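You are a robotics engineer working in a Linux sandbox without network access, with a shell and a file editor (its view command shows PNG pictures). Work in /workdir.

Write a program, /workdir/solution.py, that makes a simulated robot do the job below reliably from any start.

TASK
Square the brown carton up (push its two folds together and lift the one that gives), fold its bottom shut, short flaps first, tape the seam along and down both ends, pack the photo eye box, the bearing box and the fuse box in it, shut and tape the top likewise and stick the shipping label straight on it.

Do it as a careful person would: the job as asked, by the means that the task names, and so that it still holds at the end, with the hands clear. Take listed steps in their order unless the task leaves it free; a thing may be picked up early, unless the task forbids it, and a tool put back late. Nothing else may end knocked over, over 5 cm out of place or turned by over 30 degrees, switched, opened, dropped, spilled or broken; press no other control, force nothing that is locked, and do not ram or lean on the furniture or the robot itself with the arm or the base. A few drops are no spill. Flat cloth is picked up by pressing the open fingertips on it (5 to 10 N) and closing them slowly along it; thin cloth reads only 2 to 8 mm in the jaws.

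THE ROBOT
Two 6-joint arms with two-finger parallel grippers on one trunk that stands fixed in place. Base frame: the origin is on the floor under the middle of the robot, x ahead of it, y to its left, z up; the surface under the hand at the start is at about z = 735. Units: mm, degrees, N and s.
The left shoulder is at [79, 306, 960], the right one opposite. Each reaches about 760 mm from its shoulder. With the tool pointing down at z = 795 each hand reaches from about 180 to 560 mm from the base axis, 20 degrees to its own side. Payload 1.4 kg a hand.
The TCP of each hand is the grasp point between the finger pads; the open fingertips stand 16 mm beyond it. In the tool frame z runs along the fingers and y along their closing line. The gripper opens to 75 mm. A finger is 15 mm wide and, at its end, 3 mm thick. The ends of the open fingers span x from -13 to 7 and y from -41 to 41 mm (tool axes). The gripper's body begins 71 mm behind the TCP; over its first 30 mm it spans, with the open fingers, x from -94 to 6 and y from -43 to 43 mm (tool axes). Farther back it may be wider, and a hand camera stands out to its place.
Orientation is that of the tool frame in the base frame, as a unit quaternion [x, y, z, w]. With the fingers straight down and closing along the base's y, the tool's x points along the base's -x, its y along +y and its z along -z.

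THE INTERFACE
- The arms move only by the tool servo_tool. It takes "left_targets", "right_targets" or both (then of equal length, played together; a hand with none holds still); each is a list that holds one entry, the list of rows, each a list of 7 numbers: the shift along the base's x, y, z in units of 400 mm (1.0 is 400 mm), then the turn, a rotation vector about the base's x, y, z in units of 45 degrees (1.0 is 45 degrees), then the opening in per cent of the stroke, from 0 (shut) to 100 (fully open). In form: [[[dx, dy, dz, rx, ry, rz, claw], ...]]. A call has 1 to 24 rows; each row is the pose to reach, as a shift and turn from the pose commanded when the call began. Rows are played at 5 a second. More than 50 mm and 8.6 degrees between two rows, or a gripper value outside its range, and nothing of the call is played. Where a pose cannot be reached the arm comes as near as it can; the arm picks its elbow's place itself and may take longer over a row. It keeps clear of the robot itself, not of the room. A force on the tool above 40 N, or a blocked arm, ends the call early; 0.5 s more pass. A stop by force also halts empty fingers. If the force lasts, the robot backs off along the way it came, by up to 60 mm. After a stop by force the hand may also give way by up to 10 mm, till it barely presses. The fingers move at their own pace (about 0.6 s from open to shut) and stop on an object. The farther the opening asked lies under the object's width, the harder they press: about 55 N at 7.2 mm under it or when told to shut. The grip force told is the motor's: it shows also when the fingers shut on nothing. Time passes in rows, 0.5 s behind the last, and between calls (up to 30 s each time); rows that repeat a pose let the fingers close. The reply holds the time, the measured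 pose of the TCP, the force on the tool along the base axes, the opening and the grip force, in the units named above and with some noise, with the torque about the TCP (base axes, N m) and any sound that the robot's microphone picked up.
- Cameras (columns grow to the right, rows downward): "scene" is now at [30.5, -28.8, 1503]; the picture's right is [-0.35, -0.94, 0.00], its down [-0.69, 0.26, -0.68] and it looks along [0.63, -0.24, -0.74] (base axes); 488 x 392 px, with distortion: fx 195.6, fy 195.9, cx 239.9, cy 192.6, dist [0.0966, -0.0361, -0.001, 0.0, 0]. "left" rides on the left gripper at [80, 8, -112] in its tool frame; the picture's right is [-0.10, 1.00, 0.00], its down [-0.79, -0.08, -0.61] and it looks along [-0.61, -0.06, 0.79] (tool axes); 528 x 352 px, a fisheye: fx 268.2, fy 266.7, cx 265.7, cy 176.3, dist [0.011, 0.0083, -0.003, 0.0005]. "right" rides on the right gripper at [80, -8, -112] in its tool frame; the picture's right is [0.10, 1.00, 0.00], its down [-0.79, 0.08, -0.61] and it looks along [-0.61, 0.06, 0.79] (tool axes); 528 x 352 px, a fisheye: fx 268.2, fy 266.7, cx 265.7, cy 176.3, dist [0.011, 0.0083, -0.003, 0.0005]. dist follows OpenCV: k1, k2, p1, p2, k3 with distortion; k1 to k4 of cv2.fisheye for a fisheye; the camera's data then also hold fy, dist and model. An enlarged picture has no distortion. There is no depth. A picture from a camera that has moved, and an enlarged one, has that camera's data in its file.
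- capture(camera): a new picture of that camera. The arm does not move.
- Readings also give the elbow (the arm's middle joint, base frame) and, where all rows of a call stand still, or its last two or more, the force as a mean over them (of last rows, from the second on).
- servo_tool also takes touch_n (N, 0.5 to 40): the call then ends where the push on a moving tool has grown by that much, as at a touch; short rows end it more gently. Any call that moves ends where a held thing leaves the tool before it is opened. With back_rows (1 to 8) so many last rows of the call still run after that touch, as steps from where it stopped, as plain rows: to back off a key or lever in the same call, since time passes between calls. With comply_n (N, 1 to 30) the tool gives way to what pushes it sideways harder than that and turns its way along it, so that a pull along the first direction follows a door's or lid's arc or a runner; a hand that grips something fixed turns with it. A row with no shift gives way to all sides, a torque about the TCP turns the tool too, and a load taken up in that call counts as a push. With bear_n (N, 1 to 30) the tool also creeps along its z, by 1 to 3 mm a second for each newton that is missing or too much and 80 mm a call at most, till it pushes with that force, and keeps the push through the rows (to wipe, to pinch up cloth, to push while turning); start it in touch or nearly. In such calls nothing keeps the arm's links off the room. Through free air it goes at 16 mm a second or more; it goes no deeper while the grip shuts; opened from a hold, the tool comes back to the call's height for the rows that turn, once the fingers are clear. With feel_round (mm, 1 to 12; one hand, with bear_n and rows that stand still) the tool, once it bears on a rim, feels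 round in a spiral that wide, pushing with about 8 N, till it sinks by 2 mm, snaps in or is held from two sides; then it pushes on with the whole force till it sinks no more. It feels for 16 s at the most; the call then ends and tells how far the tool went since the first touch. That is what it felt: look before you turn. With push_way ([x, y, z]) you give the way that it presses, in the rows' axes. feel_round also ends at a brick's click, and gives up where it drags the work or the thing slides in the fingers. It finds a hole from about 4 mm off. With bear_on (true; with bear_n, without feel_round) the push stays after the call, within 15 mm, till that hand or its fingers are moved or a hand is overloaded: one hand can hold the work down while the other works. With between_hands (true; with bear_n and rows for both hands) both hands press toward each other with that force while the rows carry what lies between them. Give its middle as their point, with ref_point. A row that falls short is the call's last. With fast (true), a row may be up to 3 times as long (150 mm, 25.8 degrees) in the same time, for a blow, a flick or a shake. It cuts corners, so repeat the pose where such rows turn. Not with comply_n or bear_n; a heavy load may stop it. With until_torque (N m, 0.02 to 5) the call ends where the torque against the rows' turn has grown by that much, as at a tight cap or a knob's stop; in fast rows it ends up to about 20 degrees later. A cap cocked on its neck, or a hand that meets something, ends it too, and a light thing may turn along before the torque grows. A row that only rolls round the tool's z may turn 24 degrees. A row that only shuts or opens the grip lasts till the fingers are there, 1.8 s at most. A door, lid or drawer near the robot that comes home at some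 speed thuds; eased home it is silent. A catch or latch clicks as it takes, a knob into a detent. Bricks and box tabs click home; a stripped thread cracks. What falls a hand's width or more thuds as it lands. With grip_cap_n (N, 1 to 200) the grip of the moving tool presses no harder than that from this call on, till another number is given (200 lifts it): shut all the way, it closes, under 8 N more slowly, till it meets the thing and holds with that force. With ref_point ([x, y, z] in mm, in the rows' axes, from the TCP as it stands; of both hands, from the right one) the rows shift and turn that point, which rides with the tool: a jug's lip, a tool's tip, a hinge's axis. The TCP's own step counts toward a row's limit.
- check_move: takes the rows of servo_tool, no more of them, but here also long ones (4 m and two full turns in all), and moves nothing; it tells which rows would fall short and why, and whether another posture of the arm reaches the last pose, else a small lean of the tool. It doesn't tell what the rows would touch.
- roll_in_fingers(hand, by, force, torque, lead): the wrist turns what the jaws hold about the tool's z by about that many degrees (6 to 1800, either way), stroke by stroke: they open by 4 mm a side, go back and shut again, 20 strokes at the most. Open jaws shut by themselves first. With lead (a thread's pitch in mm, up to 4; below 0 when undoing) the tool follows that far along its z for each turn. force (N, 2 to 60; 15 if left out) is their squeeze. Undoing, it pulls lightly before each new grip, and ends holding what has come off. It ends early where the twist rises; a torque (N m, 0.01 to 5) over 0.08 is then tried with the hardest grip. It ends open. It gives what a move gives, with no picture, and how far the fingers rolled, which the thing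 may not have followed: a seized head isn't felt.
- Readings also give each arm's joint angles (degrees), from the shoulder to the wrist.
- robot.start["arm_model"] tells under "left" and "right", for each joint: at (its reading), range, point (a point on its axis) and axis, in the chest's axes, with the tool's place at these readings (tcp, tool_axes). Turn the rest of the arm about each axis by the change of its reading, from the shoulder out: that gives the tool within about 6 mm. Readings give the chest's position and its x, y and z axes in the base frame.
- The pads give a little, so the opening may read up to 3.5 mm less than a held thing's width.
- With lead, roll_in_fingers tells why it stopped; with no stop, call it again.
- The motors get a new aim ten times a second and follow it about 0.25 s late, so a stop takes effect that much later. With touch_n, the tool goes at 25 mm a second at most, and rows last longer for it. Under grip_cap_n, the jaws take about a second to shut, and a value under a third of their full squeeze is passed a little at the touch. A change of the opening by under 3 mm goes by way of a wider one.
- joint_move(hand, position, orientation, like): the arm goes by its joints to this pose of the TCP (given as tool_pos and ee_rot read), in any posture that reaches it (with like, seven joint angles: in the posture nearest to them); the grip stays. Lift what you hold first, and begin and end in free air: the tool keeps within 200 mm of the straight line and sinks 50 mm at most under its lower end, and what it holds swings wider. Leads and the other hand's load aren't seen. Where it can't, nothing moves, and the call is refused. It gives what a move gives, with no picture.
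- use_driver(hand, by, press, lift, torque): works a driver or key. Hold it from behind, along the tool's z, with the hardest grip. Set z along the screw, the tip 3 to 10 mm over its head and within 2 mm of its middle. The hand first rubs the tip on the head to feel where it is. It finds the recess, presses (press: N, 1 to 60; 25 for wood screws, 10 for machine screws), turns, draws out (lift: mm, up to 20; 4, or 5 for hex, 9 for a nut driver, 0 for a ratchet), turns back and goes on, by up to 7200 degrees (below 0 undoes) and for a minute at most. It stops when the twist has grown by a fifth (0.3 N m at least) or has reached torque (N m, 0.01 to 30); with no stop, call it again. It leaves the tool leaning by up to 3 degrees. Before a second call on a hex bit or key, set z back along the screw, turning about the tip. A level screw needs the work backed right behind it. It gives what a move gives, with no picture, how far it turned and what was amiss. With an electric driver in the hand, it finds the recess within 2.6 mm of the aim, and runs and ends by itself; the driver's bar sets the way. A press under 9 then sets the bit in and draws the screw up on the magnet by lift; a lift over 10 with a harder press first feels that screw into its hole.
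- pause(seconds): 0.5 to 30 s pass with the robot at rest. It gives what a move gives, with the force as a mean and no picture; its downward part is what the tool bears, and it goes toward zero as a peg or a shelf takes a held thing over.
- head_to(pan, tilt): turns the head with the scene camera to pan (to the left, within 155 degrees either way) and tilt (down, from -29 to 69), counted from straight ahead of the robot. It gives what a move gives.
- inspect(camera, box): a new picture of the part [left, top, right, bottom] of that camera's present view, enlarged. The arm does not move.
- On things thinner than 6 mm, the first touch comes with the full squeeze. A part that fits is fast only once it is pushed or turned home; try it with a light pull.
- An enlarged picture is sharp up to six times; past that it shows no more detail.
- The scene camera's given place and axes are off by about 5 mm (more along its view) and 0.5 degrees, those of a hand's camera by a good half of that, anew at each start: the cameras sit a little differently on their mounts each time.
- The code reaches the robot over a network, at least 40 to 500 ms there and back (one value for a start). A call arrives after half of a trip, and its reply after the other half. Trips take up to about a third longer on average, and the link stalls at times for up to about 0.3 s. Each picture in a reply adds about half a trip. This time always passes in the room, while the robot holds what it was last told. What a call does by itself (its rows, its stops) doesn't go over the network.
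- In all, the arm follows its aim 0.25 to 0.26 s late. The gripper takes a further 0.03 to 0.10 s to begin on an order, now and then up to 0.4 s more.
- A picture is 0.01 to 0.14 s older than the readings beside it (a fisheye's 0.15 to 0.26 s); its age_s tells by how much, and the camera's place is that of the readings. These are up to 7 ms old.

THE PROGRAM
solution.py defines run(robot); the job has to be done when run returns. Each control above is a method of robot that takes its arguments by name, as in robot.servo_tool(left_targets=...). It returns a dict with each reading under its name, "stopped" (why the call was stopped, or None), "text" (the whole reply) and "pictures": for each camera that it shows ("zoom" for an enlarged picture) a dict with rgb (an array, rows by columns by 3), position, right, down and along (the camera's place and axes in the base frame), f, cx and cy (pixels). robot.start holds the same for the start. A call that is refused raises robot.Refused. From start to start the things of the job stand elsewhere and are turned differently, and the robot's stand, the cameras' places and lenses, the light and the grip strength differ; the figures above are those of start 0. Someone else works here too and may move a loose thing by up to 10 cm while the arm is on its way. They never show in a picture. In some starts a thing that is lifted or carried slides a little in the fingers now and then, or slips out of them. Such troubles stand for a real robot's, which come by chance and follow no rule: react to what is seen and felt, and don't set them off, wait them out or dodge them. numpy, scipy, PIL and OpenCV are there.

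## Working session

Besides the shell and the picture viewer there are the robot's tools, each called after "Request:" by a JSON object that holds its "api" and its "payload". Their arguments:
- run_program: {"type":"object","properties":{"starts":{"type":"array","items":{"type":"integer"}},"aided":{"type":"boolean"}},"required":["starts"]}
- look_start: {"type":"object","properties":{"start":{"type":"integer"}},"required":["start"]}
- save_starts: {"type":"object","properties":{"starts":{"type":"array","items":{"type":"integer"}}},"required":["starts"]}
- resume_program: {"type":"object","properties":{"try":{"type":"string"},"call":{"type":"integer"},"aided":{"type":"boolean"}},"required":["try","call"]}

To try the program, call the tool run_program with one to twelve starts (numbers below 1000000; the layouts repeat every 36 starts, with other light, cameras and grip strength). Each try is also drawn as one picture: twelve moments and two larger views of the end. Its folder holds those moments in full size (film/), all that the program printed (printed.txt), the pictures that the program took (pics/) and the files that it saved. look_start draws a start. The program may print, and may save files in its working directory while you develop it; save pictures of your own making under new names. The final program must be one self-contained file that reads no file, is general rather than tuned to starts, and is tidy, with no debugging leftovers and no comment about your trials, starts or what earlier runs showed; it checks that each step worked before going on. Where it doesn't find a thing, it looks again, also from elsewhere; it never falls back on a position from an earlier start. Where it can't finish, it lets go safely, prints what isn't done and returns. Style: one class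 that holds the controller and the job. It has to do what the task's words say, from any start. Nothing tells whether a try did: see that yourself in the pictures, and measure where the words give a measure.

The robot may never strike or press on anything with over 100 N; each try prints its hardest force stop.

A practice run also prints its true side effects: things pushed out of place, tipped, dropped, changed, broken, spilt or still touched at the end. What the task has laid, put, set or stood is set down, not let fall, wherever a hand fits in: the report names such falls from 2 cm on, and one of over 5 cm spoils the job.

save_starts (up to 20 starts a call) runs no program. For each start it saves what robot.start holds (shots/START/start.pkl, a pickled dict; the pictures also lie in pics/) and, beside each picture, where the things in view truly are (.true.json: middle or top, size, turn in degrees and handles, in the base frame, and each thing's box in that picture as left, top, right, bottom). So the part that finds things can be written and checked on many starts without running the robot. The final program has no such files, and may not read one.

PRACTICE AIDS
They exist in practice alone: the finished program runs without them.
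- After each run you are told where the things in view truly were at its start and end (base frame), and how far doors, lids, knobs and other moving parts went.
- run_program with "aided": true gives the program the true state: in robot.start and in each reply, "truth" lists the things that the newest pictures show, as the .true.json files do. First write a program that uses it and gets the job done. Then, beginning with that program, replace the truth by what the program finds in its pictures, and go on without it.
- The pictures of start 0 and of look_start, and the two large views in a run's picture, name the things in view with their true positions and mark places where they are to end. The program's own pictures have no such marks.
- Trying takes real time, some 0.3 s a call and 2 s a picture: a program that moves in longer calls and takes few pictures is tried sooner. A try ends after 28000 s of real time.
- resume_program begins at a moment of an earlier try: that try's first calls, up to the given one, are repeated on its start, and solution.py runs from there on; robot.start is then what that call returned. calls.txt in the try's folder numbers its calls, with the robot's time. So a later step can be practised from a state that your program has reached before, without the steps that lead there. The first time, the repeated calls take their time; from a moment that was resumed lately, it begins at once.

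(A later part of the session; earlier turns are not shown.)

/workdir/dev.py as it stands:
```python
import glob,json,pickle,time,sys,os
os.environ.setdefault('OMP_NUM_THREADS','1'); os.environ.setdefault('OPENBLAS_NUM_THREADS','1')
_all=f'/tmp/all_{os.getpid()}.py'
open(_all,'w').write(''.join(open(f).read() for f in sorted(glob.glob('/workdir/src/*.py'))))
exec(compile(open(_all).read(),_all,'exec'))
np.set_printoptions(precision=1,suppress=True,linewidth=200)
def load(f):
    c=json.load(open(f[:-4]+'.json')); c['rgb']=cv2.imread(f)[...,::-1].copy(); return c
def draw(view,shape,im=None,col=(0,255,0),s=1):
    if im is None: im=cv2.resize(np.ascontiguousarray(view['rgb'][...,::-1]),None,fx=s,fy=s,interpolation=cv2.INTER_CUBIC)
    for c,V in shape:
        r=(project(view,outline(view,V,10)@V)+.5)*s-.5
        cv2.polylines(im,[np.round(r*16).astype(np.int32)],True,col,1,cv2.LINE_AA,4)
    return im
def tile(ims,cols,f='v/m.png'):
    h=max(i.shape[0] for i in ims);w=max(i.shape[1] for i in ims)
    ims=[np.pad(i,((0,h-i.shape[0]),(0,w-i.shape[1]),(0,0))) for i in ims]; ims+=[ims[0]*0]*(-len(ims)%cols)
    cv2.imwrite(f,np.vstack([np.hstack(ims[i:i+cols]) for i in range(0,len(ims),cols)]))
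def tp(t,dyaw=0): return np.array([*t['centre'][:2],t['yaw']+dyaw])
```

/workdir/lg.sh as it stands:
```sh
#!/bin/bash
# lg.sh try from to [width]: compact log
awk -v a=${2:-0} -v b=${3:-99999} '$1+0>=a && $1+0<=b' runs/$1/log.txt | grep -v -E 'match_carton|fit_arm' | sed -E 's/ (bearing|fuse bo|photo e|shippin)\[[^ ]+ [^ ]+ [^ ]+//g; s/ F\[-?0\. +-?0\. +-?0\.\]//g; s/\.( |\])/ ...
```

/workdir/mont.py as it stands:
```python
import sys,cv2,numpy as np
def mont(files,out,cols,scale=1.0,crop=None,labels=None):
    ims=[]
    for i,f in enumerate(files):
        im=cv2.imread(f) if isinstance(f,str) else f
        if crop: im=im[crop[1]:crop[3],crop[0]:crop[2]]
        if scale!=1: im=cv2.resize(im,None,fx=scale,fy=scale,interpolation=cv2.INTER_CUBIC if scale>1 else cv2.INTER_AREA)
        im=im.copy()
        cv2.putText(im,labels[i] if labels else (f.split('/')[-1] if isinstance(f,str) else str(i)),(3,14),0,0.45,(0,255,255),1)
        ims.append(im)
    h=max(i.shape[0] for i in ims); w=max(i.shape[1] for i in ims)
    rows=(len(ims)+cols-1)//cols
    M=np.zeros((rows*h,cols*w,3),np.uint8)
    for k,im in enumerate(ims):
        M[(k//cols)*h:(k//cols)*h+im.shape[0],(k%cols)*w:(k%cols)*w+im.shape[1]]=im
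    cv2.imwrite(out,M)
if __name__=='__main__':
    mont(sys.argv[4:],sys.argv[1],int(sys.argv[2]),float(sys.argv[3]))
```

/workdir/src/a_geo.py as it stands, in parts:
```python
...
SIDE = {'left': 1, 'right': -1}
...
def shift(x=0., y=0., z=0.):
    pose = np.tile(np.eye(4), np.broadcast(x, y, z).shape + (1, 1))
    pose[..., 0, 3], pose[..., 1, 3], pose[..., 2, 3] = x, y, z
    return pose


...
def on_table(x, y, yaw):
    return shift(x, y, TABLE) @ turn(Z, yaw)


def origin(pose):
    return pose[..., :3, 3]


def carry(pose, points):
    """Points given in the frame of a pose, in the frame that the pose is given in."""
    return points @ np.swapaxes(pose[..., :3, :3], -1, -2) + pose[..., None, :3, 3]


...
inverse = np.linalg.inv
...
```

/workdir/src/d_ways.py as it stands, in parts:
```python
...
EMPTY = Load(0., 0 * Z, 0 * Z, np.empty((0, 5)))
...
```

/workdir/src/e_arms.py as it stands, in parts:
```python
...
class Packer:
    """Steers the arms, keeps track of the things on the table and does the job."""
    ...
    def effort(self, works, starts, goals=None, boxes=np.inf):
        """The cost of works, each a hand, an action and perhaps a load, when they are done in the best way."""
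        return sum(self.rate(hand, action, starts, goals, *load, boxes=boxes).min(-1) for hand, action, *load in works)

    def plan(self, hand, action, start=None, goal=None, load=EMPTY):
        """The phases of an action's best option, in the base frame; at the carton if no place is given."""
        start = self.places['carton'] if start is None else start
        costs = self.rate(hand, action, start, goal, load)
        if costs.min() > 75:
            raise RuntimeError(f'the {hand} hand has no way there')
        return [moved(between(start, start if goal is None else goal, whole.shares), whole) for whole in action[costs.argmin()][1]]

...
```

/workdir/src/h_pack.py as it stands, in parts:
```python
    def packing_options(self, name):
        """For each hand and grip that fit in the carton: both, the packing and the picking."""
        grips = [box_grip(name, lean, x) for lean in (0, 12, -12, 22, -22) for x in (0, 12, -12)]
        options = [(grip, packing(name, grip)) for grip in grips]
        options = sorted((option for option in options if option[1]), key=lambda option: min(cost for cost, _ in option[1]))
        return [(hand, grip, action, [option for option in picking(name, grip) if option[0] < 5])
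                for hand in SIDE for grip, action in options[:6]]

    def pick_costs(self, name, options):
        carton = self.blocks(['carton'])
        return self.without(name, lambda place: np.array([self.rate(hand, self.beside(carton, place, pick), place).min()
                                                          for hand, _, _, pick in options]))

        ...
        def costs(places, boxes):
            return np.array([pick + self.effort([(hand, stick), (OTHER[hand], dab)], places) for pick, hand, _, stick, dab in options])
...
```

```bash
cd /workdir; cat > p1.py <<'E'
from dev import *
cases=[(28,222,'photo eye box',[4,-13,16]),(28,236,'bearing box',[4,-11,38]),(28,253,'fuse box',[0,0,0]),(25,239,'photo eye box',[7,-18,23]),(25,253,'bearing box',[4,-15,41]),(25,269,'fuse box',[6,-10,17]),
(30,244,'photo eye box',[-2,-4,37]),(30,258,'bearing box',[13,-9,40]),(30,273,'fuse box',[4,-4,28]),(3,245,'photo eye box',[0,0,0]),(3,260,'bearing box',[14,3,36])]
for s,c,name,e in cases:
    j=Packer.__new__(Packer); k,st=pickle.load(open(f'runs/039_start{s}/state_{c}.pkl','rb')); j.__dict__.update(st,loads=dict.fromkeys(SIDE,EMPTY))
    o=j.packing_options(name)
    packs=np.array([j.effort([(h,a)],j.places['carton']) for h,_,a,_ in o]); costs=packs+j.pick_costs(name,o)
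    h,g,a,p=o[costs.argmin()]
    ph=j.plan(h,a); P=ph[0].poses[-1]; F=inverse(on_table(*j.places['carton']))
    Q=F@shift(*e)@P
    print(s,name[:5],h,'lean %.0f'%np.degrees(np.arcsin(g[0,2])),'x',g[0,3],'tip',origin(F@P),'blocked',origin(Q),'cam',carry(Q,np.array([[80,8*SIDE[h],-128.]]))[0],'body',carry(Q,np.array([[-94,43,-87.],[-94,-43,-87]])).round().tolist(),'motor',carry(Q,np.array([[-44,0,-150.]])).round())
E
python p1.py
```

```text
28 photo left lean -12 x -12.0 tip [12.  31.5 31.7] blocked [14.2 18.1 47.7] cam [ 65.9 -21.6 184.1] body [[-96.0, -39.0, 102.0], [-96.0, 45.0, 121.0]] motor [[-60. -13. 182.]]
28 beari left lean 22 x -12.0 tip [-46.  -31.3  26.6] blocked [-43.5 -42.7  64.6] cam [-165.6   -7.7  146.5] body [[11.0, 34.0, 161.0], [11.0, -48.0, 188.0]] motor [[-59.   5. 213.]]
28 fuse  left lean 22 x 12.0 tip [ 46.  -30.5  20.6] blocked [ 46.  -30.5  20.6] cam [-76.1   4.5 102.5] body [[101.0, 46.0, 118.0], [101.0, -36.0, 144.0]] motor [[ 31.  18. 169.]]
25 photo left lean -12 x -12.0 tip [12.  29.8 33.2] blocked [15.4 10.8 56.2] cam [ 67.1 -40.6 188.7] body [[-95.0, -50.0, 105.0], [-95.0, 31.0, 132.0]] motor [[-59. -32. 187.]]
25 beari left lean 22 x -12.0 tip [-46.  -31.3  26.6] blocked [-44.9 -46.8  67.6] cam [-167.   -11.8  149.5] body [[10.0, 30.0, 164.0], [10.0, -52.0, 191.0]] motor [[-60.   1. 216.]]
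25 fuse  left lean 22 x 12.0 tip [ 46.  -30.5  20.6] blocked [ 50.  -41.5  37.6] cam [-72.1  -6.5 119.5] body [[105.0, 35.0, 135.0], [105.0, -47.0, 161.0]] motor [[ 35.   7. 186.]]
30 photo left lean 22 x -12.0 tip [-12.   29.8  33.2] blocked [-13.4  25.6  70.2] cam [-135.6    5.8  157.1] body [[41.0, 31.0, 194.0], [41.0, -51.0, 167.0]] motor [[-29. -22. 218.]]
30 beari left lean 22 x -12.0 tip [-46.  -31.3  26.6] blocked [-31.9 -38.5  66.6] cam [-154.    -3.5  148.5] body [[23.0, 38.0, 163.0], [23.0, -44.0, 190.0]] motor [[-47.  10. 215.]]
30 fuse  left lean 22 x 12.0 tip [ 46.  -31.2  19.1] blocked [ 50.5 -34.6  47.1] cam [-71.6  -6.9 131.7] body [[105.0, 33.0, 150.0], [105.0, -50.0, 170.0]] motor [[ 35.   0. 199.]]
3 photo right lean 0 x 0.0 tip [-0.  29.8 33.2] blocked [-0.  29.8 33.2] cam [-80.  -17.3 152.5] body [[94.0, 44.0, 129.0], [94.0, -38.0, 103.0]] motor [[ 44. -17. 176.]]
3 beari right lean 22 x -12.0 tip [-46.  -31.3  26.6] blocked [-32.9 -25.5  62.6] cam [-155.    -5.7  149.4] body [[22.0, 51.0, 159.0], [22.0, -31.0, 186.0]] motor [[-48.  23. 211.]]
```

```bash
cd /workdir; ./lg.sh 039_start30 73 160 190 | grep -v -E 'plan|refind'
```

```text
 73 138 7 ==== 2 square the carton up
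 75 146 7 measure_corner: 2.2 [513 -171.3 -90.3] Bw=178 brown c[511, -175, 737]y-90t0 lw=2
 78 157 12 l [509 39 823] e[1 2 1] w64
 80 159 12 confirm: [-0.5 -0.6 -0.8]
 81 162 12 l [509 38 743] e[2 -0 3] w64
 82 165 12 l [509 38 743] e[0 -0 -1] w39
 83 167 12 l [509 38 823] e[1 0 -1] w39
 85 174 12 l [588 247 753] e[5 -2 8] w39
 86 175 12 l [588 247 743] e[4 -2 7] w39
 87 177 12 l [588 247 743] e[1 -0 3] w56
 88 178 12 l [588 247 813] e[-0 -1 -4] w56
 88 178 12 shift_box: fuse box [588.4 246.9 -34.5]
 90 181 12 measure: 0 [512.8 -171.2 -90.4] Bw=178 brown c[511, -175, 737]y-90t0 lw=2
 90 181 16 slide [512.8 -171.2 -90.4] -> [477.3 -105 -91.4]
 93 198 17 l [381 -21 794] e[-1 -1 -4] w0 | r [570 -339 794] e[-5 -3 -4] w0
 95 203 17 measure: 0 [485.2 -115.9 -91.6] Bw=178 brown c[483, -120, 737]y-91t0 lw=2
 97 212 20 l [489 14 744] e[1 1 3] w0 | r [478 -395 744] e[-2 -2 3] w0
 98 215 20 l [489 14 736] e[-2 3 0] F[0 0 -2] w0 | r [478 -395 736] e[-2 -2 2] F[0 0 -2] w0
 99 217 21 l [488 3 736] e[-1 5 -1] F[0 0 -1] w0 | r [478 -384 744] e[-2 0 -4] w0
 100 218 21 r [478 -384 748] e[-0 -1 -4] w0
 100 218 21 level: 4.0 left 0.4
 101 223 21 l [488 -8 736] e[-16 -95 51] F[-1 -19 -1] w0 | r [478 -373 748] e[-21 98 37] F[1 19 0] w0
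 102 228 21 l [488 -8 736] e[-6 -55 25] F[-0 -10 -1] w0 | r [479 -350 816] e[-12 48 9] F[0 10 -2] w0
 104 235 21 l [489 14 805] e[-2 -2 -3] w0 | r [478 -395 814] e[-1 5 -3] w0
 104 235 21 break_open: False span 402.8
 106 238 21 measure_corner: 2.2 [473.5 -181.1 -86.5] Bw=178 brown c[472, -185, 737]y-86t0 lw=2
 106 238 25 slide [473.5 -181.1 -86.5] -> [473.5 -108.7 -91.8]
 108 255 26 l [378 -24 794] e[-2 -1 -4] w0 | r [564 -344 794] e[-2 -3 -5] w0
 110 260 26 measure: 0 [478.6 -120.4 -91.6] Bw=178 brown c[477, -124, 737]y-91t0 lw=2
 112 270 30 l [482 10 744] e[1 0 3] w0 | r [471 -399 746] e[-1 -1 2] w0
 113 272 30 l [482 10 736] e[0 2 0] F[0 0 -2] w0 | r [471 -399 736] e[-0 -3 1] F[0 0 -2] w0
 114 275 30 l [482 -1 736] e[-0 5 -0] F[0 0 -1] w0 | r [471 -388 746] e[-2 -2 -5] w0
 115 276 30 r [471 -388 750] e[-1 -2 -4] w0
 115 276 30 level: 4.7 left 0.5
 116 280 30 l [482 -13 736] e[-16 -96 50] F[-1 -19 -1] w0 | r [471 -377 750] e[-24 97 36] F[1 19 0] w0
 117 286 30 l [482 -13 736] e[-5 -54 25] F[-0 -10 -1] w0 | r [472 -355 818] e[-11 48 9] F[0 10 -2] w0
 119 292 30 l [482 10 805] e[-3 -0 -5] w0 | r [471 -399 816] e[1 1 -5] w0
 119 292 30 break_open: False span 407.5
 121 296 31 measure_corner: 2.2 [474.9 -163 -90.4] Bw=178 brown c[473, -167, 737]y-90t0 lw=2
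 121 296 34 slide [474.9 -163 -90.4] -> [475.1 -105 -91 ]
 123 312 36 l [378 -21 794] e[-1 -1 -3] w0 | r [569 -339 794] e[-3 -2 -4] w0
 125 317 36 measure: 0 [476.7 -115.7 -90.4] Bw=178 brown c[475, -120, 737]y-90t0 lw=2
 127 327 40 l [478 14 744] e[1 1 3] w0 | r [475 -395 743] e[2 -1 4] w0
 128 330 40 l [478 14 736] e[0 4 0] F[0 0 -2] w0 | r [475 -395 736] e[1 -2 0] F[0 0 -2] w0
 129 332 40 l [478 3 736] e[2 7 -0] F[0 0 -1] w0 | r [475 -384 743] e[-3 -1 -3] w0
 130 333 40 r [475 -384 746] e[-2 -1 -3] w0
 130 333 40 level: 3.0 left 0.3
 131 337 40 l [477 -8 736] e[-2 3 -1] F[-0 -19 -1] w0 | r [475 -373 746] e[-1 -0 -1] F[0 19 0] w0
 132 342 40 l [477 -8 736] e[3 3 -1] F[-0 -10 -1] w0 | r [475 -350 815] e[-8 -3 -1] F[0 10 -2] w0
 132 342 40 break_open: True span 357.2
 133 348 40 l [477 -8 736] e[4 2 0] F[-0 -3 -1] w0 | r [476 -171 873] e[-4 6 4] F[0 3 -2] w0
 134 350 40 l [478 104 805] e[-2 1 -2] w0 | r [476 -171 873] e[-4 6 3] F[0 1 -4] w0
 135 353 40 r [477 -118 837] e[-3 -2 8] F[0 1 -4] w0
 137 364 40 r [475 -329 914] e[-1 -0 0] w0
 139 367 41 measure_corner: 91.0 [480.9 -109 -90.2] Bw=89 brown c[478, -113, 737]y-90t0 lw=91 rw=91
 139 367 41 ==== 3 stand it bottom up
 140 367 41 measure: 0 [480.9 -109 -90.2] Bw=89 brown c[478, -113, 737]y-90t0 lw=91 rw=91
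 142 377 42 l [481 22 813] e[-0 -1 2] w48 | r [480 -240 813] e[1 -2 1] w48
 143 380 42 l [481 5 813] e[-0 -0 2] F[-0 -7 1] w48 | r [480 -223 813] e[1 -2 3] F[0 7 1] w48
 145 388 42 l [481 5 870] e[-3 -1 4] F[-0 -7 1] w48 | r [480 -223 870] e[1 -4 2] F[0 7 1] w48
 146 392 42 l [481 54 931] e[-2 -3 -4] w48 | r [480 -272 931] e[-2 0 -2] w48
 149 399 42 measure: 0 [482.6 -111.7 -89.8] brown c[401, -114, 861]y-89t90 lw=88 rw=88
 149 399 42 ==== 4 fold the short flaps of the bottom
 150 399 43 measure: 0 [482.7 -111.5 -89.7] brown c[401, -114, 861]y-89t90 lw=88 rw=88
 152 406 43 l [447 46 946] e[-1 -1 2] w75 | r [469 -269 946] e[-0 -1 -2] w75
 153 411 44 STOP servo_tool stopped in row 22 (left hand): the held thing left the tool; the commanded pose is now the measured one
 156 416 44 l [447 -9 859] e[-1 -0 10] w23 | r [468 -214 859] e[2 -1 9] w23
 157 419 44 l [447 25 963] e[-1 1 -5] w75 | r [468 -248 963] e[1 1 0] w75
 160 426 44 measure: 0 [484.8 -113.4 -90.7] Bw=92 brown c[403, -115, 861]y-89t90 lbf=92 lw=88 rbf=92 rw=88
 160 426 44 ==== 5 fold the long flaps and tape the seam of the bottom
```

```bash
cd /workdir; for s in 3 22; do echo == $s; a=$(grep '==== 2' runs/039_start$s/log.txt | head -1 | awk '{print $1}'); b=$(grep '==== 3' runs/039_start$s/log.txt | head -1| awk '{print $1}'); ./lg.sh 039_start$s $a $b 170 | grep -v -E 'plan|refind|slide|confirm'; done; for s in 28 25 12; do echo == $s; grep -E -A1 'level|break_open' runs/039_start$s/log.txt | cut -c1-170; done
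```

```text
== 3
 73 121 7 ==== 2 square the carton up
 75 127 7 measure_corner: 2.2 [488.2 -213.4 -78.5] Bw=178 brown c[487, -222, 737]y-78t0 lw=2
 78 138 12 l [406 -3 827] e[-0 0 1] w74
 81 141 12 l [405 -3 747] e[1 -1 3] w74
 82 144 12 l [405 -3 747] e[-0 0 -1] w54
 83 146 12 l [405 -3 827] e[-2 2 -7] w54
 85 151 12 l [412 154 757] e[-1 1 0] w54
 86 152 12 l [412 154 747] e[0 0 0] w54
 87 154 12 l [412 154 747] e[0 1 -1] w70
 88 155 12 l [412 154 817] e[-2 2 -3] w70
 88 155 12 shift_box: bearing box [411.7 154.4 15.6]
 90 157 12 measure: 0 [488 -213.3 -78.6] Bw=178 brown c[487, -222, 737]y-78t0 lw=2
 93 176 17 l [438 -124 794] e[0 2 -4] w0 | r [445 -445 794] e[-1 2 -4] w0
 95 182 17 measure: 0 [471.3 -212.1 -101.2] Bw=178 brown c[470, -220, 737]y-101t0 lw=2
 97 197 22 l [347 -98 794] e[-0 2 -4] w0 | r [509 -431 794] e[-3 -1 -4] w0
 99 202 22 measure: 0 [447.9 -196.7 -96.7] Bw=178 brown c[446, -205, 737]y-97t0 lw=2
 101 211 26 l [463 -68 744] e[1 -1 3] w0 | r [415 -474 744] e[1 -1 3] w0
 102 214 26 l [463 -68 736] e[-3 3 -0] F[0 0 -2] w0 | r [415 -474 736] e[-1 -1 0] F[0 0 -2] w0
 103 216 26 l [462 -78 736] e[-3 6 -0] F[0 0 -1] w0 | r [416 -463 744] e[-1 -0 -2] w0
 104 217 26 r [416 -463 746] e[-1 0 -2] w0
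 104 217 26 level: 2.0 left -0.1
 105 221 27 l [460 -90 736] e[1 8 -1] F[-2 -19 -1] w0 | r [418 -452 746] e[6 -1 2] F[2 19 0] w0
 106 226 27 l [460 -90 736] e[8 6 -1] F[-1 -10 -1] w0 | r [420 -430 816] e[-6 -5 -4] F[1 10 -2] w0
 106 226 27 break_open: True span 362.9
 107 232 27 l [460 -90 736] e[4 4 0] F[-0 -3 -1] w0 | r [441 -251 875] e[-2 4 1] F[0 3 -2] w0
 108 233 27 l [474 22 805] e[1 -1 -2] w0 | r [441 -251 875] e[-2 5 0] F[0 1 -4] w0
 109 236 27 r [448 -199 839] e[-7 -14 12] F[0 1 -4] w0
 111 246 27 r [423 -409 916] e[1 1 2] w0
 113 250 27 measure_corner: 70.2 [448.9 -211 -99.7] Bw=110 brown c[446, -219, 737]y-100t0 lw=70 rw=70
 115 257 27 l [471 -83 744] e[1 -1 3] w0 | r [418 -390 878] e[0 -1 2] w0
 116 260 27 l [467 -105 736] e[-12 -8 0] F[-1 -3 -1] w0 | r [433 -305 886] e[-3 7 -4] F[1 3 -2] w0
 117 263 27 l [467 -105 736] e[-12 -7 0] F[-1 -3 -1] w0 | r [440 -265 876] e[-3 5 -3] F[1 3 -2] w0
 118 265 27 l [486 6 805] e[1 -1 -2] w0 | r [440 -265 876] e[-3 6 -3] F[0 1 -4] w0
 119 268 27 r [448 -213 840] e[-0 0 10] F[0 1 -4] w0
 121 278 27 r [413 -421 917] e[1 2 2] w0
 123 282 28 measure_corner: 64.0 [452.5 -232.5 -94.1] Bw=116 brown c[450, -240, 737]y-94t0 lw=64
 125 289 28 l [462 -103 744] e[2 -1 4] w0 | r [439 -428 869] e[1 -1 2] w0
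 126 292 28 l [460 -125 736] e[-4 -5 0] F[-0 -3 -1] w0 | r [445 -334 884] e[-6 11 -4] F[0 3 -2] w0
 127 295 28 l [460 -125 736] e[-5 -4 0] F[-0 -3 -1] w0 | r [449 -287 873] e[-1 -1 -6] F[0 3 -2] w0
 128 297 28 l [468 -13 805] e[0 0 -2] w0 | r [449 -287 873] e[-6 1 -10] F[0 1 -4] w0
 129 299 28 r [452 -235 837] e[-3 -0 7] F[0 1 -4] w0
 131 310 28 r [437 -445 914] e[0 1 2] w0
 133 314 29 measure_corner: 92.6 [457.1 -221.3 -90.8] Bw=88 brown c[455, -230, 737]y-91t0 lw=92 rw=92
 133 314 29 ==== 3 stand it bottom up
== 22
 69 110 7 ==== 2 square the carton up
 71 116 7 measure_corner: 2.2 [417.9 -151 -108.3] Bw=178 brown c[421, -156, 737]y-109t0 lw=2
 73 131 14 l [366 -43 794] e[-2 0 -3] w0 | r [407 -362 794] e[-3 -1 -2] w0
 75 135 14 measure: 0 [396.6 -134.8 -95.6] Bw=178 brown c[399, -140, 737]y-96t0 lw=2
 77 145 19 l [409 -5 744] e[1 0 3] w0 | r [369 -412 744] e[-0 -1 2] w0
 78 148 19 l [409 -5 736] e[-2 4 -1] F[0 0 -2] w0 | r [369 -412 736] e[1 -2 3] F[0 0 -2] w0
 79 150 20 l [408 -16 736] e[-1 3 1] F[0 0 -1] w0 | r [370 -401 744] e[-3 -0 -2] w0
 80 151 20 r [370 -401 746] e[-2 1 -2] w0
 80 151 20 level: 2.1 left -0.4
 81 154 20 l [407 -28 736] e[0 4 -1] F[-2 -19 -1] w0 | r [371 -390 746] e[-1 -2 -1] F[2 19 0] w0
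 82 159 20 l [407 -28 736] e[5 2 -0] F[-1 -10 -1] w0 | r [374 -368 816] e[-10 1 2] F[1 10 -2] w0
 82 159 20 break_open: True span 354.6
 83 164 20 l [407 -28 736] e[4 1 0] F[-0 -3 -1] w0 | r [391 -190 875] e[-0 6 1] F[0 3 -2] w0
 84 166 20 l [418 84 805] e[0 -1 -3] w0 | r [391 -190 875] e[-0 5 -0] F[0 1 -4] w0
 85 169 20 r [396 -137 839] e[-1 -4 5] F[0 1 -4] w0
 87 180 20 r [376 -347 916] e[0 1 -0] w0
 89 183 20 measure_corner: 90.9 [398.4 -139.8 -93.3] Bw=89 brown c[400, -144, 737]y-94t0 lw=91 rw=91
 89 183 20 ==== 3 stand it bottom up
== 28
  99  170   20 level: 2.9 left 0.2
 100  174   20 follow: l [371.  15. 736.] e[-1.  7. -1.] F[  0. -19.  -1.] w0 | r [ 372. -349.  747.] e[-2. -4. -1.] F[-0. 19.  0.] w0
--
 101  179   20 break_open: True span 362.5
 102  184   20 follow: l [371.  15. 736.] e[ 5.  2. -0.] F[ 0. -3. -1.] w0 | r [ 372. -147.  875.] e[-2.  4.  1.] F[-0.  3. -2.] w0
== 25
 133  268   30 level: 2.4 left 0.4
 134  272   30 follow: l [353. -39. 736.] e[-3.  5. -1.] F[ -2. -19.  -1.] w0 | r [ 320. -402.  746.] e[ 4. -3. -0.] F[ 2. 19.  0.] w0
--
 135  277   30 break_open: True span 361.5
 136  281   30 follow: l [353. -39. 736.] e[7. 1. 0.] F[-0. -3. -1.] w0 | r [ 338. -200.  875.] e[-2.  6.  3.] F[ 0.  3. -2.] w0
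== 12
  99  231   23 level: 3.7 left -0.5
 100  236   23 follow: l [402. -10. 736.] e[-3.  6. -2.] F[  1. -19.  -1.] w0 | r [ 421. -374.  748.] e[ 1. -3. -1.] F[-1. 19.  0.] w0
--
 101  241   23 break_open: True span 360.9
 102  247   23 follow: l [402. -10. 736.] e[ 3.  1. -0.] F[ 0. -3. -1.] w0 | r [ 411. -173.  875.] e[-3.  3.  1.] F[-0.  3. -2.] w0
```

```bash
cd /workdir; for s in 22 12; do echo == $s; a=$(grep '==== 3' runs/039_start$s/log.txt | head -1 | awk '{print $1}'); ./lg.sh 039_start$s $a $((a+48)) 200 | grep -v -E 'plan|refind|slide|confirm' | sed -E 's/brown c\[[^]]*\]y-?[0-9]+t[0-9]+//'; done; for s in 28 22 30 25 3 12; do echo == $s; grep -E 'measure_corner|==== [45] |==== 1[12]' -A1 runs/039_start$s/log.txt | grep -E 'measure' | grep -o -E '^ *[0-9]+ +[0-9]+|(lw|rw|lbf|rbf|ltf|rtf)=[0-9]+' | tr '\n' ' ' | sed -E 's/ +/ /g; s/(lt|rt|lb|rb)f=[01] //g'; echo; done
```

```text
== 22
 89 183 20 measure_corner: 90.9 [398.4 -139.8 -93.3] Bw=89  lw=91 rw=91
 89 183 20 ==== 3 stand it bottom up
 90 183 21 measure: 0 [398.3 -139.6 -93.3] Bw=89  lw=91 rw=91
 93 194 22 l [406 -8 813] e[1 -1 1] w48 | r [391 -271 813] e[1 -1 0] w48
 94 197 22 l [405 -25 813] e[1 1 1] F[-0 -7 1] w48 | r [392 -254 813] e[1 -2 0] F[0 7 1] w48
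 96 204 22 l [405 -25 870] e[-0 0 2] F[-0 -7 1] w48 | r [392 -254 870] e[2 -1 2] F[0 7 1] w48
 97 207 22 l [408 23 931] e[-1 -1 -1] w48 | r [389 -303 931] e[1 -0 -2] w48
 100 214 22 measure: 0 [399.4 -141.1 -93.7] Bw=90  lw=90 rw=90
 100 214 22 ==== 4 fold the short flaps of the bottom
 101 214 22 measure: 0 [399.4 -141.1 -93.7] Bw=90  lw=90 rw=90
 103 219 23 l [375 19 946] e[1 2 3] w75 | r [354 -296 946] e[1 0 -0] w75
 105 229 23 l [371 -37 859] e[0 2 5] w20 | r [358 -241 859] e[2 -0 3] w24
 106 231 23 l [373 -3 963] e[-1 -0 -4] w75 | r [356 -275 963] e[-0 0 -1] w75
 108 236 23 measure: 0 [401.8 -143.1 -93.3] Bw=91  lbf=93 lw=89 rbf=91 rw=89
 108 236 23 ==== 5 fold the long flaps and tape the seam of the bottom
 109 236 24 measure: 0 [401.7 -143.3 -93.4] Bw=91  lbf=93 lw=89 rbf=91 rw=89
 109 236 26 drag [401.7 -143.3 86.6] -> [426.9 -117.3 0.7]
 111 247 26 r [325 -139 951] e[-1 -0 -1] w30
 112 250 26 r [325 -139 951] e[-1 -1 -1] w3
 113 255 26 r [426 -41 951] e[-2 -2 -3] w3
 114 256 26 r [426 -41 951] e[-1 -1 -1] w30
 115 258 26 r [426 -41 1026] e[-1 -1 0] w30
 117 262 26 measure: 0 [426.9 -122.2 0.9] Bw=91  lbf=92 lw=89 rbf=91 rw=89
 121 275 29 l [425 -34 967] e[-1 1 3] w0 | r [428 -211 967] e[0 -1 -0] w0
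 122 280 29 l [426 -97 917] e[4 1 2] F[0 -0 -6] w0 | r [427 -147 917] e[3 -2 3] F[-0 0 -6] w0
 125 296 29 l [382 -123 915] e[-4 7 4] F[0 0 -15] w40
 126 298 29 r [428 -200 994] e[-1 1 1] w0
 128 303 30 r [456 -517 849] e[1 1 3] w52
 131 307 30 r [458 -519 749] e[1 0 3] w52
 132 309 30 r [458 -519 749] e[0 -0 2] w22
 133 312 30 r [458 -519 849] e[3 0 -1] w22
 135 319 30 r [559 -105 1034] e[1 1 2] w22
 136 322 30 heard rip
 136 322 30 r [541 -105 1082] e[1 -1 5] F[-6 -0 0] w22 | l [382 -123 915] e[-1 6 4] F[5 0 -15] w40
 137 322 30 roll: roller [125 0 167] e[3 0 5] turn [0 -1 -0] Bw=92 bbf=90  fbf=90 ftf=-2 lbf=92 lw=88 rbf=91 rw=88
== 12
 108 267 24 measure_corner: 90.8 [410.4 -114.2 -86.2] Bw=88  lw=92 rw=92
 108 267 24 ==== 3 stand it bottom up
 109 267 24 measure: 0 [410.5 -114.4 -86.2] Bw=88  lw=92 rw=92
 111 279 25 l [402 17 813] e[1 -0 2] w47 | r [419 -246 813] e[1 -1 0] w48
 112 282 25 l [403 -0 813] e[1 1 2] F[0 -7 1] w47 | r [418 -229 813] e[3 -3 0] F[-0 7 1] w48
 114 290 25 l [403 -0 870] e[-1 -0 3] F[0 -7 1] w48 | r [418 -229 870] e[2 -3 -1] F[-0 7 1] w48
 115 294 25 l [400 49 931] e[-1 -1 -1] w47 | r [421 -277 931] e[-1 -0 -4] w48
 117 299 26 measure: 0 [415.6 -115.7 -86.9] Bw=93  lw=87 rw=87
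 117 299 26 ==== 4 fold the short flaps of the bottom
 118 299 26 measure: 0 [415.5 -115.6 -86.9] Bw=93  lw=87 rw=87
 120 307 27 l [372 40 946] e[1 0 3] w74 | r [409 -274 946] e[0 -1 -1] w75
 122 316 27 l [375 -15 859] e[-1 1 9] w23 | r [406 -219 859] e[2 1 7] w23
 123 318 27 l [373 18 963] e[1 -2 -2] w75 | r [408 -252 963] e[-2 1 -3] w75
 126 325 27 measure: 0 [416.9 -114.6 -85.4] Bw=93  lbf=97 lw=87 rbf=97 rw=87
 126 325 27 ==== 5 fold the long flaps and tape the seam of the bottom
 127 325 27 measure: 0 [416.9 -114.7 -85.7] Bw=93  lbf=97 lw=87 rbf=97 rw=87
 127 325 30 drag [416.9 -114.7 -85.7] -> [417.1 -122.2 -0.1]
 129 337 30 l [336 -66 951] e[0 1 -1] w31
 130 340 30 l [336 -66 951] e[-1 1 1] w3
 131 344 30 l [323 -108 951] e[-0 4 1] w3
 132 346 30 l [323 -108 951] e[1 2 1] w30
 133 348 30 l [323 -108 1026] e[0 1 1] w30
 135 352 30 measure: 0 [421.1 -114 -61.2]  lbf=90 lw=87 rbf=91 rw=87
 135 352 32 drag [421.1 -114 -61.2] -> [415.4 -118.8 0.1]
 137 362 32 l [327 -103 951] e[-1 1 -4] w30
 138 364 32 l [327 -103 951] e[-1 1 -1] w3
 139 368 32 l [327 -134 951] e[-1 1 -0] w3
 140 370 33 l [327 -134 951] e[-1 1 0] w30
 141 372 33 l [327 -134 1026] e[1 0 3] w30
 143 376 33 measure: 0 [419.6 -116.9 -42.9] Bw=93  lbf=90 lw=87 rbf=91 rw=87
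 143 376 35 drag [419.6 -116.9 -42.9] -> [416.7 -116 0.5]
 145 386 35 r [408 -210 951] e[-1 1 0] w30
 146 389 35 r [408 -210 951] e[-2 -0 0] w3
 147 392 35 r [472 -192 951] e[-2 -1 -1] w3
 148 394 35 r [472 -192 951] e[-2 -0 -1] w30
 149 396 35 r [472 -192 1026] e[-2 0 -1] w30
 151 400 35 measure: 0 [415.2 -114.9 0.3] Bw=93  lbf=90 lw=87 rbf=91 rw=87
 155 414 38 l [415 -26 967] e[-1 1 4] w0 | r [416 -203 967] e[0 0 -1] w0
 156 419 38 l [415 -90 917] e[2 3 -2] F[0 -0 -6] w0 | r [415 -140 917] e[4 -6 -0] F[-0 0 -6] w0
== 28
 90 133 lw=2 108 203 lw=91 rw=91 
== 22
 71 116 lw=2 89 183 lw=91 rw=91 
== 30
 75 146 lw=2 106 238 lw=2 121 296 lw=2 139 367 lw=91 rw=91 
== 25
 74 123 lw=2 142 299 lw=91 rw=91 
== 3
 75 127 lw=2 113 250 lw=70 rw=70 123 282 lw=64 133 314 lw=92 rw=92 
== 12
 73 148 lw=2 108 267 lw=92 rw=92 
```

```bash
cd /workdir; f(){ ./lg.sh 039_start$1 $2 $3 200 | grep -v -E 'plan|refind|slide|confirm' | sed -E 's/brown c\[[^]]*\]y-?[0-9]+t[0-9]+//'; }; grep -E '====|let_go' runs/039_start22/log.txt | cut -c1-120; f 22 137 175 | cut -c1-150| awk 'NR%1==0' | head -50; echo; f 12 155 175
```

```text
   0    0    0 ==== 0 find the things
  12    6    2 ==== 1 locate the hands
  69  110    7 ==== 2 square the carton up
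  89  183   20 ==== 3 stand it bottom up
 100  214   22 ==== 4 fold the short flaps of the bottom
 108  236   23 ==== 5 fold the long flaps and tape the seam of the bottom
 162  374   30 ==== 6 turn it upright
 179  433   34 ==== 7 bring it within reach
 188  456   46 ==== 8 pack the photo eye box
 204  495   47 ==== 9 pack the bearing box
 221  530   47 ==== 10 pack the fuse box
 237  563   48 ==== 11 fold the short flaps of the top
 257  614   50 ==== 12 fold the long flaps and tape the seam of the top
 324  770   55 let_go RuntimeError: the tape was not cut at the end of its way
 327  776   55 ==== 12 fold the long flaps and tape the seam of the top
 331  784   56 let_go RuntimeError: the flap is not in the fingers
 334  790   57 ==== 12 fold the long flaps and tape the seam of the top
 338  798   58 let_go RuntimeError: the flap is not in the fingers
 137 322 30 roll: roller [125 0 167] e[3 0 5] turn [0 -1 -0] Bw=92 bbf=90  fbf=90 ftf=-2 lbf=92 lw=88 rbf=91 rw=88
 138 327 30 heard rip, rip
 138 327 30 r [462 -107 1107] e[5 -2 -6] F[0 0 -9] w22 | l [382 -123 915] e[-4 4 4] F[0 0 -15] w40
 139 327 30 roll: roller [65 0 194] e[5 -5 -6] turn [-1 -0 -0] Bw=92 bbf=90  fbf=90 ftf=-2 lbf=92 lw=88 rbf=91 rw=88
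 141 334 30 l [426 -56 915] e[-1 -0 4] F[0 0 -14] w0
 142 340 30 heard rip, rip, rip, rip
 143 342 30 r [186 -111 1061] e[2 0 5] w22 | l [426 -56 915] e[-0 -0 4] F[0 0 -14] w0
 144 342 30 roll: roller [-133 0 181] e[3 1 6] turn [0 -1 -0] Bw=92 bbf=90  fbf=90 lbf=92 lw=88 rbf=91 rw=88
 145 346 30 heard rip, rip
 145 346 30 r [194 -111 1003] e[5 -1 3] F[5 0 -1] w22 | l [426 -56 915] e[-16 -8 5] F[-4 -0 -14] w0
 146 346 30 roll: roller [-125 0 123] e[10 -4 7] turn [-1 -2 -1] Bw=92 bbf=90  fbf=90 lbf=92 lw=88 rbf=91 rw=88
 147 347 30 r [194 -111 1003] e[6 -1 2] F[3 0 -1] w22 | l [426 -56 915] e[-14 -7 5] F[-2 -0 -14] w0
 148 347 30 roll: roller [-125 0 123] e[10 -3 6] turn [-0 -2 -1] Bw=92 bbf=90  fbf=90 lbf=92 lw=88 rbf=91 rw=88
 149 349 30 r [212 -111 1015] e[6 -1 -0] F[2 0 -1] w22 | l [426 -56 915] e[-13 -6 4] F[-2 -0 -14] w0
 150 349 30 roll: roller [-125 0 123] e[11 -4 3] turn [-1 -2 -1] Bw=92 bbf=90  fbf=90 lbf=92 lw=88 rbf=91 rw=88
 151 350 30 heard snap
 151 350 30 r [226 -110 1022] e[4 -0 1] F[2 0 -1] w22 | l [426 -56 915] e[-13 -6 4] F[-2 -0 -14] w0
 152 350 30 roll: roller [-125 0 123] e[9 -2 3] turn [-0 -2 -0] Bw=92 bbf=90  fbf=90 lbf=92 lw=88 rbf=91 rw=88
 153 354 30 r [180 -111 1091] e[1 0 4] w22 | l [425 -12 985] e[0 -1 -3] w0
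 157 366 30 r [458 -519 755] e[2 -1 4] w22
 158 368 30 r [458 -519 749] e[2 -1 4] w22
 159 369 30 r [458 -519 749] e[1 -2 3] w52
 160 371 30 r [458 -519 849] e[-2 1 -3] w52
 162 374 30 measure: 0 [436.8 -124.8 3.2] Bw=92 bbf=90  fbf=90 lbf=92 lw=88 rbf=91 rw=88
 162 374 30 ==== 6 turn it upright
 164 384 32 l [431 -29 861] e[0 -0 2] w48 | r [442 -221 861] e[1 -1 2] w48
 165 387 32 l [432 -46 861] e[1 1 2] F[0 -7 1] w48 | r [441 -204 861] e[1 -1 1] F[-0 7 1] w48
 167 394 32 l [432 -46 857] e[-0 -1 6] F[0 -7 1] w48 | r [441 -204 857] e[3 -1 4] F[-0 7 1] w48
 168 398 32 l [430 3 918] e[-1 -1 -2] w48 | r [444 -253 918] e[-0 1 -2] w48
 170 403 33 measure: 0 [436.5 -129.9 0.7] Bw=92 bbf=90  fbf=90 lbf=91 rw=88
 173 414 33 l [435 -34 848] e[1 0 1] w48 | r [438 -226 848] e[1 -0 1] w48
 174 417 33 l [435 -51 848] e[-1 1 1] F[0 -7 1] w48 | r [438 -209 848] e[3 -3 1] F[-0 7 1] w48

 155 414 38 l [415 -26 967] e[-1 1 4] w0 | r [416 -203 967] e[0 0 -1] w0
 156 419 38 l [415 -90 917] e[2 3 -2] F[0 -0 -6] w0 | r [415 -140 917] e[4 -6 -0] F[-0 0 -6] w0
 159 437 38 l [370 -115 915] e[-5 8 6] F[0 0 -15] w40
 160 439 38 r [416 -192 994] e[-2 -0 -4] w0
 162 444 38 r [494 -517 849] e[1 1 2] w52
 165 449 38 r [492 -520 749] e[1 0 3] w52
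 166 451 38 r [492 -520 749] e[0 1 3] w22
 167 454 38 r [492 -520 849] e[2 2 -2] w22
 170 464 38 r [547 -99 1034] e[-1 1 9] w22
 171 468 38 heard rip
 171 468 38 r [529 -99 1082] e[-1 -1 3] F[-6 -0 0] w22 | l [370 -115 915] e[-2 5 6] F[5 0 -15] w40
 172 468 38 roll: roller [125 0 167] e[-1 -0 3] turn [0 -0 -0] Bw=93 bbf=90  btf=-2 fbf=90 ftf=3 lbf=90 lw=87 rw=87
 173 473 38 heard rip, rip
 173 473 38 r [450 -100 1107] e[5 -2 -4] F[0 0 -9] w22 | l [370 -115 915] e[-4 3 6] F[0 0 -15] w40
 174 473 38 roll: roller [65 0 194] e[8 -4 -4] turn [-1 -1 -0] Bw=93 bbf=90  btf=-2 fbf=90 ftf=4 lbf=90 lw=87 rw=87
```

```bash
cd /workdir; f(){ ./lg.sh 039_start$1 $2 $3 220 | grep -v -E 'plan|refind|slide|confirm' | sed -E 's/brown c\[[^]]*\]y-?[0-9]+t[0-9]+//; s/ (bbf|fbf|lbf|rbf)=[0-9]+//g'; }; f 22 244 300 | head -34; echo; grep -E '====|let_go' runs/039_start12/log.txt | cut -c1-100 | tail -5; a=$(grep '==== 11' runs/039_start12/log.txt | head -1 | awk '{print $1}'); f 12 $a $((a+60)) | head -34;  ls runs/039_start22/pics | tail -60 | grep png | tr '\n' ' '
```

```text
 244 583 49 r [295 -158 879] e[1 -1 -1] w30
 245 584 49 r [295 -158 954] e[0 -2 -2] w30
 247 589 49 measure: 0 [365.8 -137.1 -69.4] Bw=92  rw=88
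 249 595 50 l [278 -2 875] e[-0 1 2] w75 | r [388 -297 875] e[-1 -2 -2] w74
 250 600 50 STOP servo_tool stopped in row 22 (left hand): the held thing left the tool; the commanded pose is now the measured one
 253 606 50 l [297 -54 787] e[1 -2 8] w23 | r [369 -245 787] e[2 -1 7] w23
 254 608 50 l [285 -22 892] e[1 -1 -1] w75 | r [381 -277 892] e[-1 -0 -0] w75
 257 614 50 measure: 0 [365.6 -136.9 -69.4] Bw=92  ltf=91 rtf=91 rw=88
 257 614 50 ==== 12 fold the long flaps and tape the seam of the top
 258 614 50 measure: 0 [365.7 -136.9 -69.4] Bw=92  ltf=91 rtf=91 rw=88
 258 614 52 drag [365.7 -136.9 -69.4] -> [453.4 -125.3 6.7]
 260 623 52 r [294 -164 879] e[-0 1 2] w30
 261 626 52 r [294 -164 879] e[2 1 1] w3
 262 631 52 r [462 -202 879] e[-6 -1 -1] w3
 263 633 52 r [462 -202 879] e[-4 -1 -1] w30
 264 634 52 r [462 -202 954] e[-1 0 -3] w30
 266 637 52 measure: 0 [444.1 -127.3 5.9] Bw=92  ltf=91 lw=88 rtf=90 rw=88
 266 637 53 drag [444.1 -127.3 5.9] -> [451.6 -121.2 7.3]
 268 642 53 r [452 -204 879] e[0 0 2] w30
 269 645 53 r [452 -204 879] e[0 0 -0] w3
 270 648 53 r [461 -197 879] e[-3 -3 -0] w3
 271 650 53 r [461 -197 879] e[-2 -2 1] w30
 272 652 53 r [461 -197 954] e[-1 -0 -3] w30
 274 654 53 measure: 0 [449.2 -127.1 7.1] Bw=92  ltf=91 lw=88 rtf=90 rw=88
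 278 666 54 l [438 -39 895] e[-1 1 1] w0 | r [460 -215 895] e[1 -1 -2] w0
 279 671 54 l [446 -102 846] e[3 -1 7] F[0 -0 -6] w0 | r [452 -152 846] e[2 -1 4] F[-0 0 -6] w0
 282 688 54 l [405 -133 844] e[-4 6 15] F[0 0 -15] w41
 283 689 54 r [459 -204 923] e[-2 -0 -3] w0
 285 694 54 r [457 -520 849] e[-0 2 -2] w52
 288 698 55 r [459 -522 749] e[0 -1 2] w52
 289 700 55 r [459 -522 749] e[0 -2 2] w22
 290 703 55 r [459 -522 849] e[1 0 -1] w22
 293 715 55 r [578 -96 962] e[-1 1 9] w22
 294 718 55 heard rip, rip

 240  662   54 ==== 9 pack the bearing box
 256  700   55 ==== 10 pack the fuse box
 272  740   55 ==== 11 fold the short flaps of the top
 290  794   57 ==== 12 fold the long flaps and tape the seam of the top
 359  974   62 ==== 13 stick the label on
 272 740 55 l [457 -91 959] e[1 0 -5] w48
 272 740 55 ==== 11 fold the short flaps of the top
 274 744 55 measure: 0 [416.3 -78.2 -5.6] Bw=93  lw=87 rw=87
 274 744 56 drag [416.3 -78.2 -5.6] -> [416.1 -75.4 -73.5]
 276 751 56 r [464 -160 879] e[-0 -2 1] w30
 277 754 56 r [464 -160 879] e[0 -1 -0] w3
 278 759 56 r [358 -150 879] e[1 -3 1] w3
 279 761 56 r [358 -150 879] e[2 -3 1] w30
 280 762 56 r [358 -150 954] e[1 -3 -3] w30
 282 768 56 measure: 0 [415.3 -75.4 -71.6]  lw=87 rw=87
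 284 774 57 l [332 63 875] e[1 -1 2] w75 | r [432 -236 875] e[-2 -1 -3] w74
 286 784 57 l [350 11 787] e[1 -3 8] w23 | r [414 -184 787] e[-1 -3 8] w23
 287 786 57 l [339 43 892] e[1 -2 2] w75 | r [425 -216 892] e[-1 -0 -1] w75
 290 794 57 measure: 0 [414.9 -74.9 -71.1] Bw=93  ltf=90 lw=87 rtf=90 rw=87
 290 794 57 ==== 12 fold the long flaps and tape the seam of the top
 291 794 57 measure: 0 [414.8 -74.9 -71.2] Bw=93  ltf=90 lw=87 rtf=90 rw=87
 291 794 58 drag [414.8 -74.9 -71.2] -> [407.6 -72.6 15.3]
 293 804 58 r [360 -152 879] e[-0 -1 3] w30
 294 807 58 r [360 -152 879] e[-0 -2 0] w3
 295 812 58 r [481 -132 879] e[-0 -0 -0] w3
 296 814 58 r [481 -132 879] e[-1 -1 0] w30
 297 816 58 r [481 -132 954] e[-0 -0 2] w30
 299 820 59 measure: 0 [408.9 -70.6 13.2] Bw=93  ltf=90 rtf=90 rw=87
 299 820 60 drag [408.9 -70.6 13.2] -> [412.9 -83.5 13.6]
 301 827 60 r [426 -145 879] e[1 -2 2] w30
 302 830 60 r [426 -145 879] e[1 -1 2] w3
 303 834 60 r [431 -158 879] e[-1 7 1] w3
 304 836 60 r [431 -158 879] e[-1 4 1] w30
 305 837 60 r [431 -158 954] e[-2 2 -4] w30
 307 840 60 measure: 0 [409.3 -74.5 14.3] Bw=93  ltf=90 rtf=90 rw=87
 311 854 62 l [388 11 895] e[-2 1 2] w0 | r [431 -160 895] e[1 -0 -1] w0
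 312 859 62 l [403 -50 846] e[-5 15 -5] F[0 -0 -6] w0 | r [415 -99 846] e[11 -31 -9] F[-0 0 -6] w0
 315 877 62 l [366 -86 844] e[-9 8 -14] F[0 0 -15] w41
 316 879 62 r [428 -150 923] e[-2 -1 -1] w0
227_zoom.png 233_right.png 245_zoom.png 246_zoom.png 251_right.png 263_zoom.png 264_zoom.png 268_left.png 280_zoom.png 289_zoom.png 300_zoom.png 301_zoom.png 309_zoom.png 318_zoom.png 320_zoom.png 332_right.png 340_zoom.png 343_zoom.png 348_zoom.png 350_zoom.png 352_zoom.png 354_zoom.png 356_zoom.png 358_zoom.png 360_zoom.png 362_zoom.png 375_zoom.png 382_zoom.png 390_zoom.png 391_scene.png 
```

```bash
cd /workdir; python3 mont.py v/m.png 3 1 runs/039_start22/pics/{320,340,343,390}_zoom.png $(ls runs/039_start12/pics/*_zoom.png | tail -14 | sed -n '1p;2p'); ls runs/039_start12/pics/*_zoom.png | tail -16 | xargs -n1 basename | tr '\n' ' '
```

```text
378_zoom.png 380_zoom.png 386_zoom.png 388_zoom.png 390_zoom.png 392_zoom.png 394_zoom.png 396_zoom.png 398_zoom.png 400_zoom.png 410_zoom.png 411_zoom.png 412_zoom.png 417_zoom.png 439_zoom.png 440_zoom.png 
```

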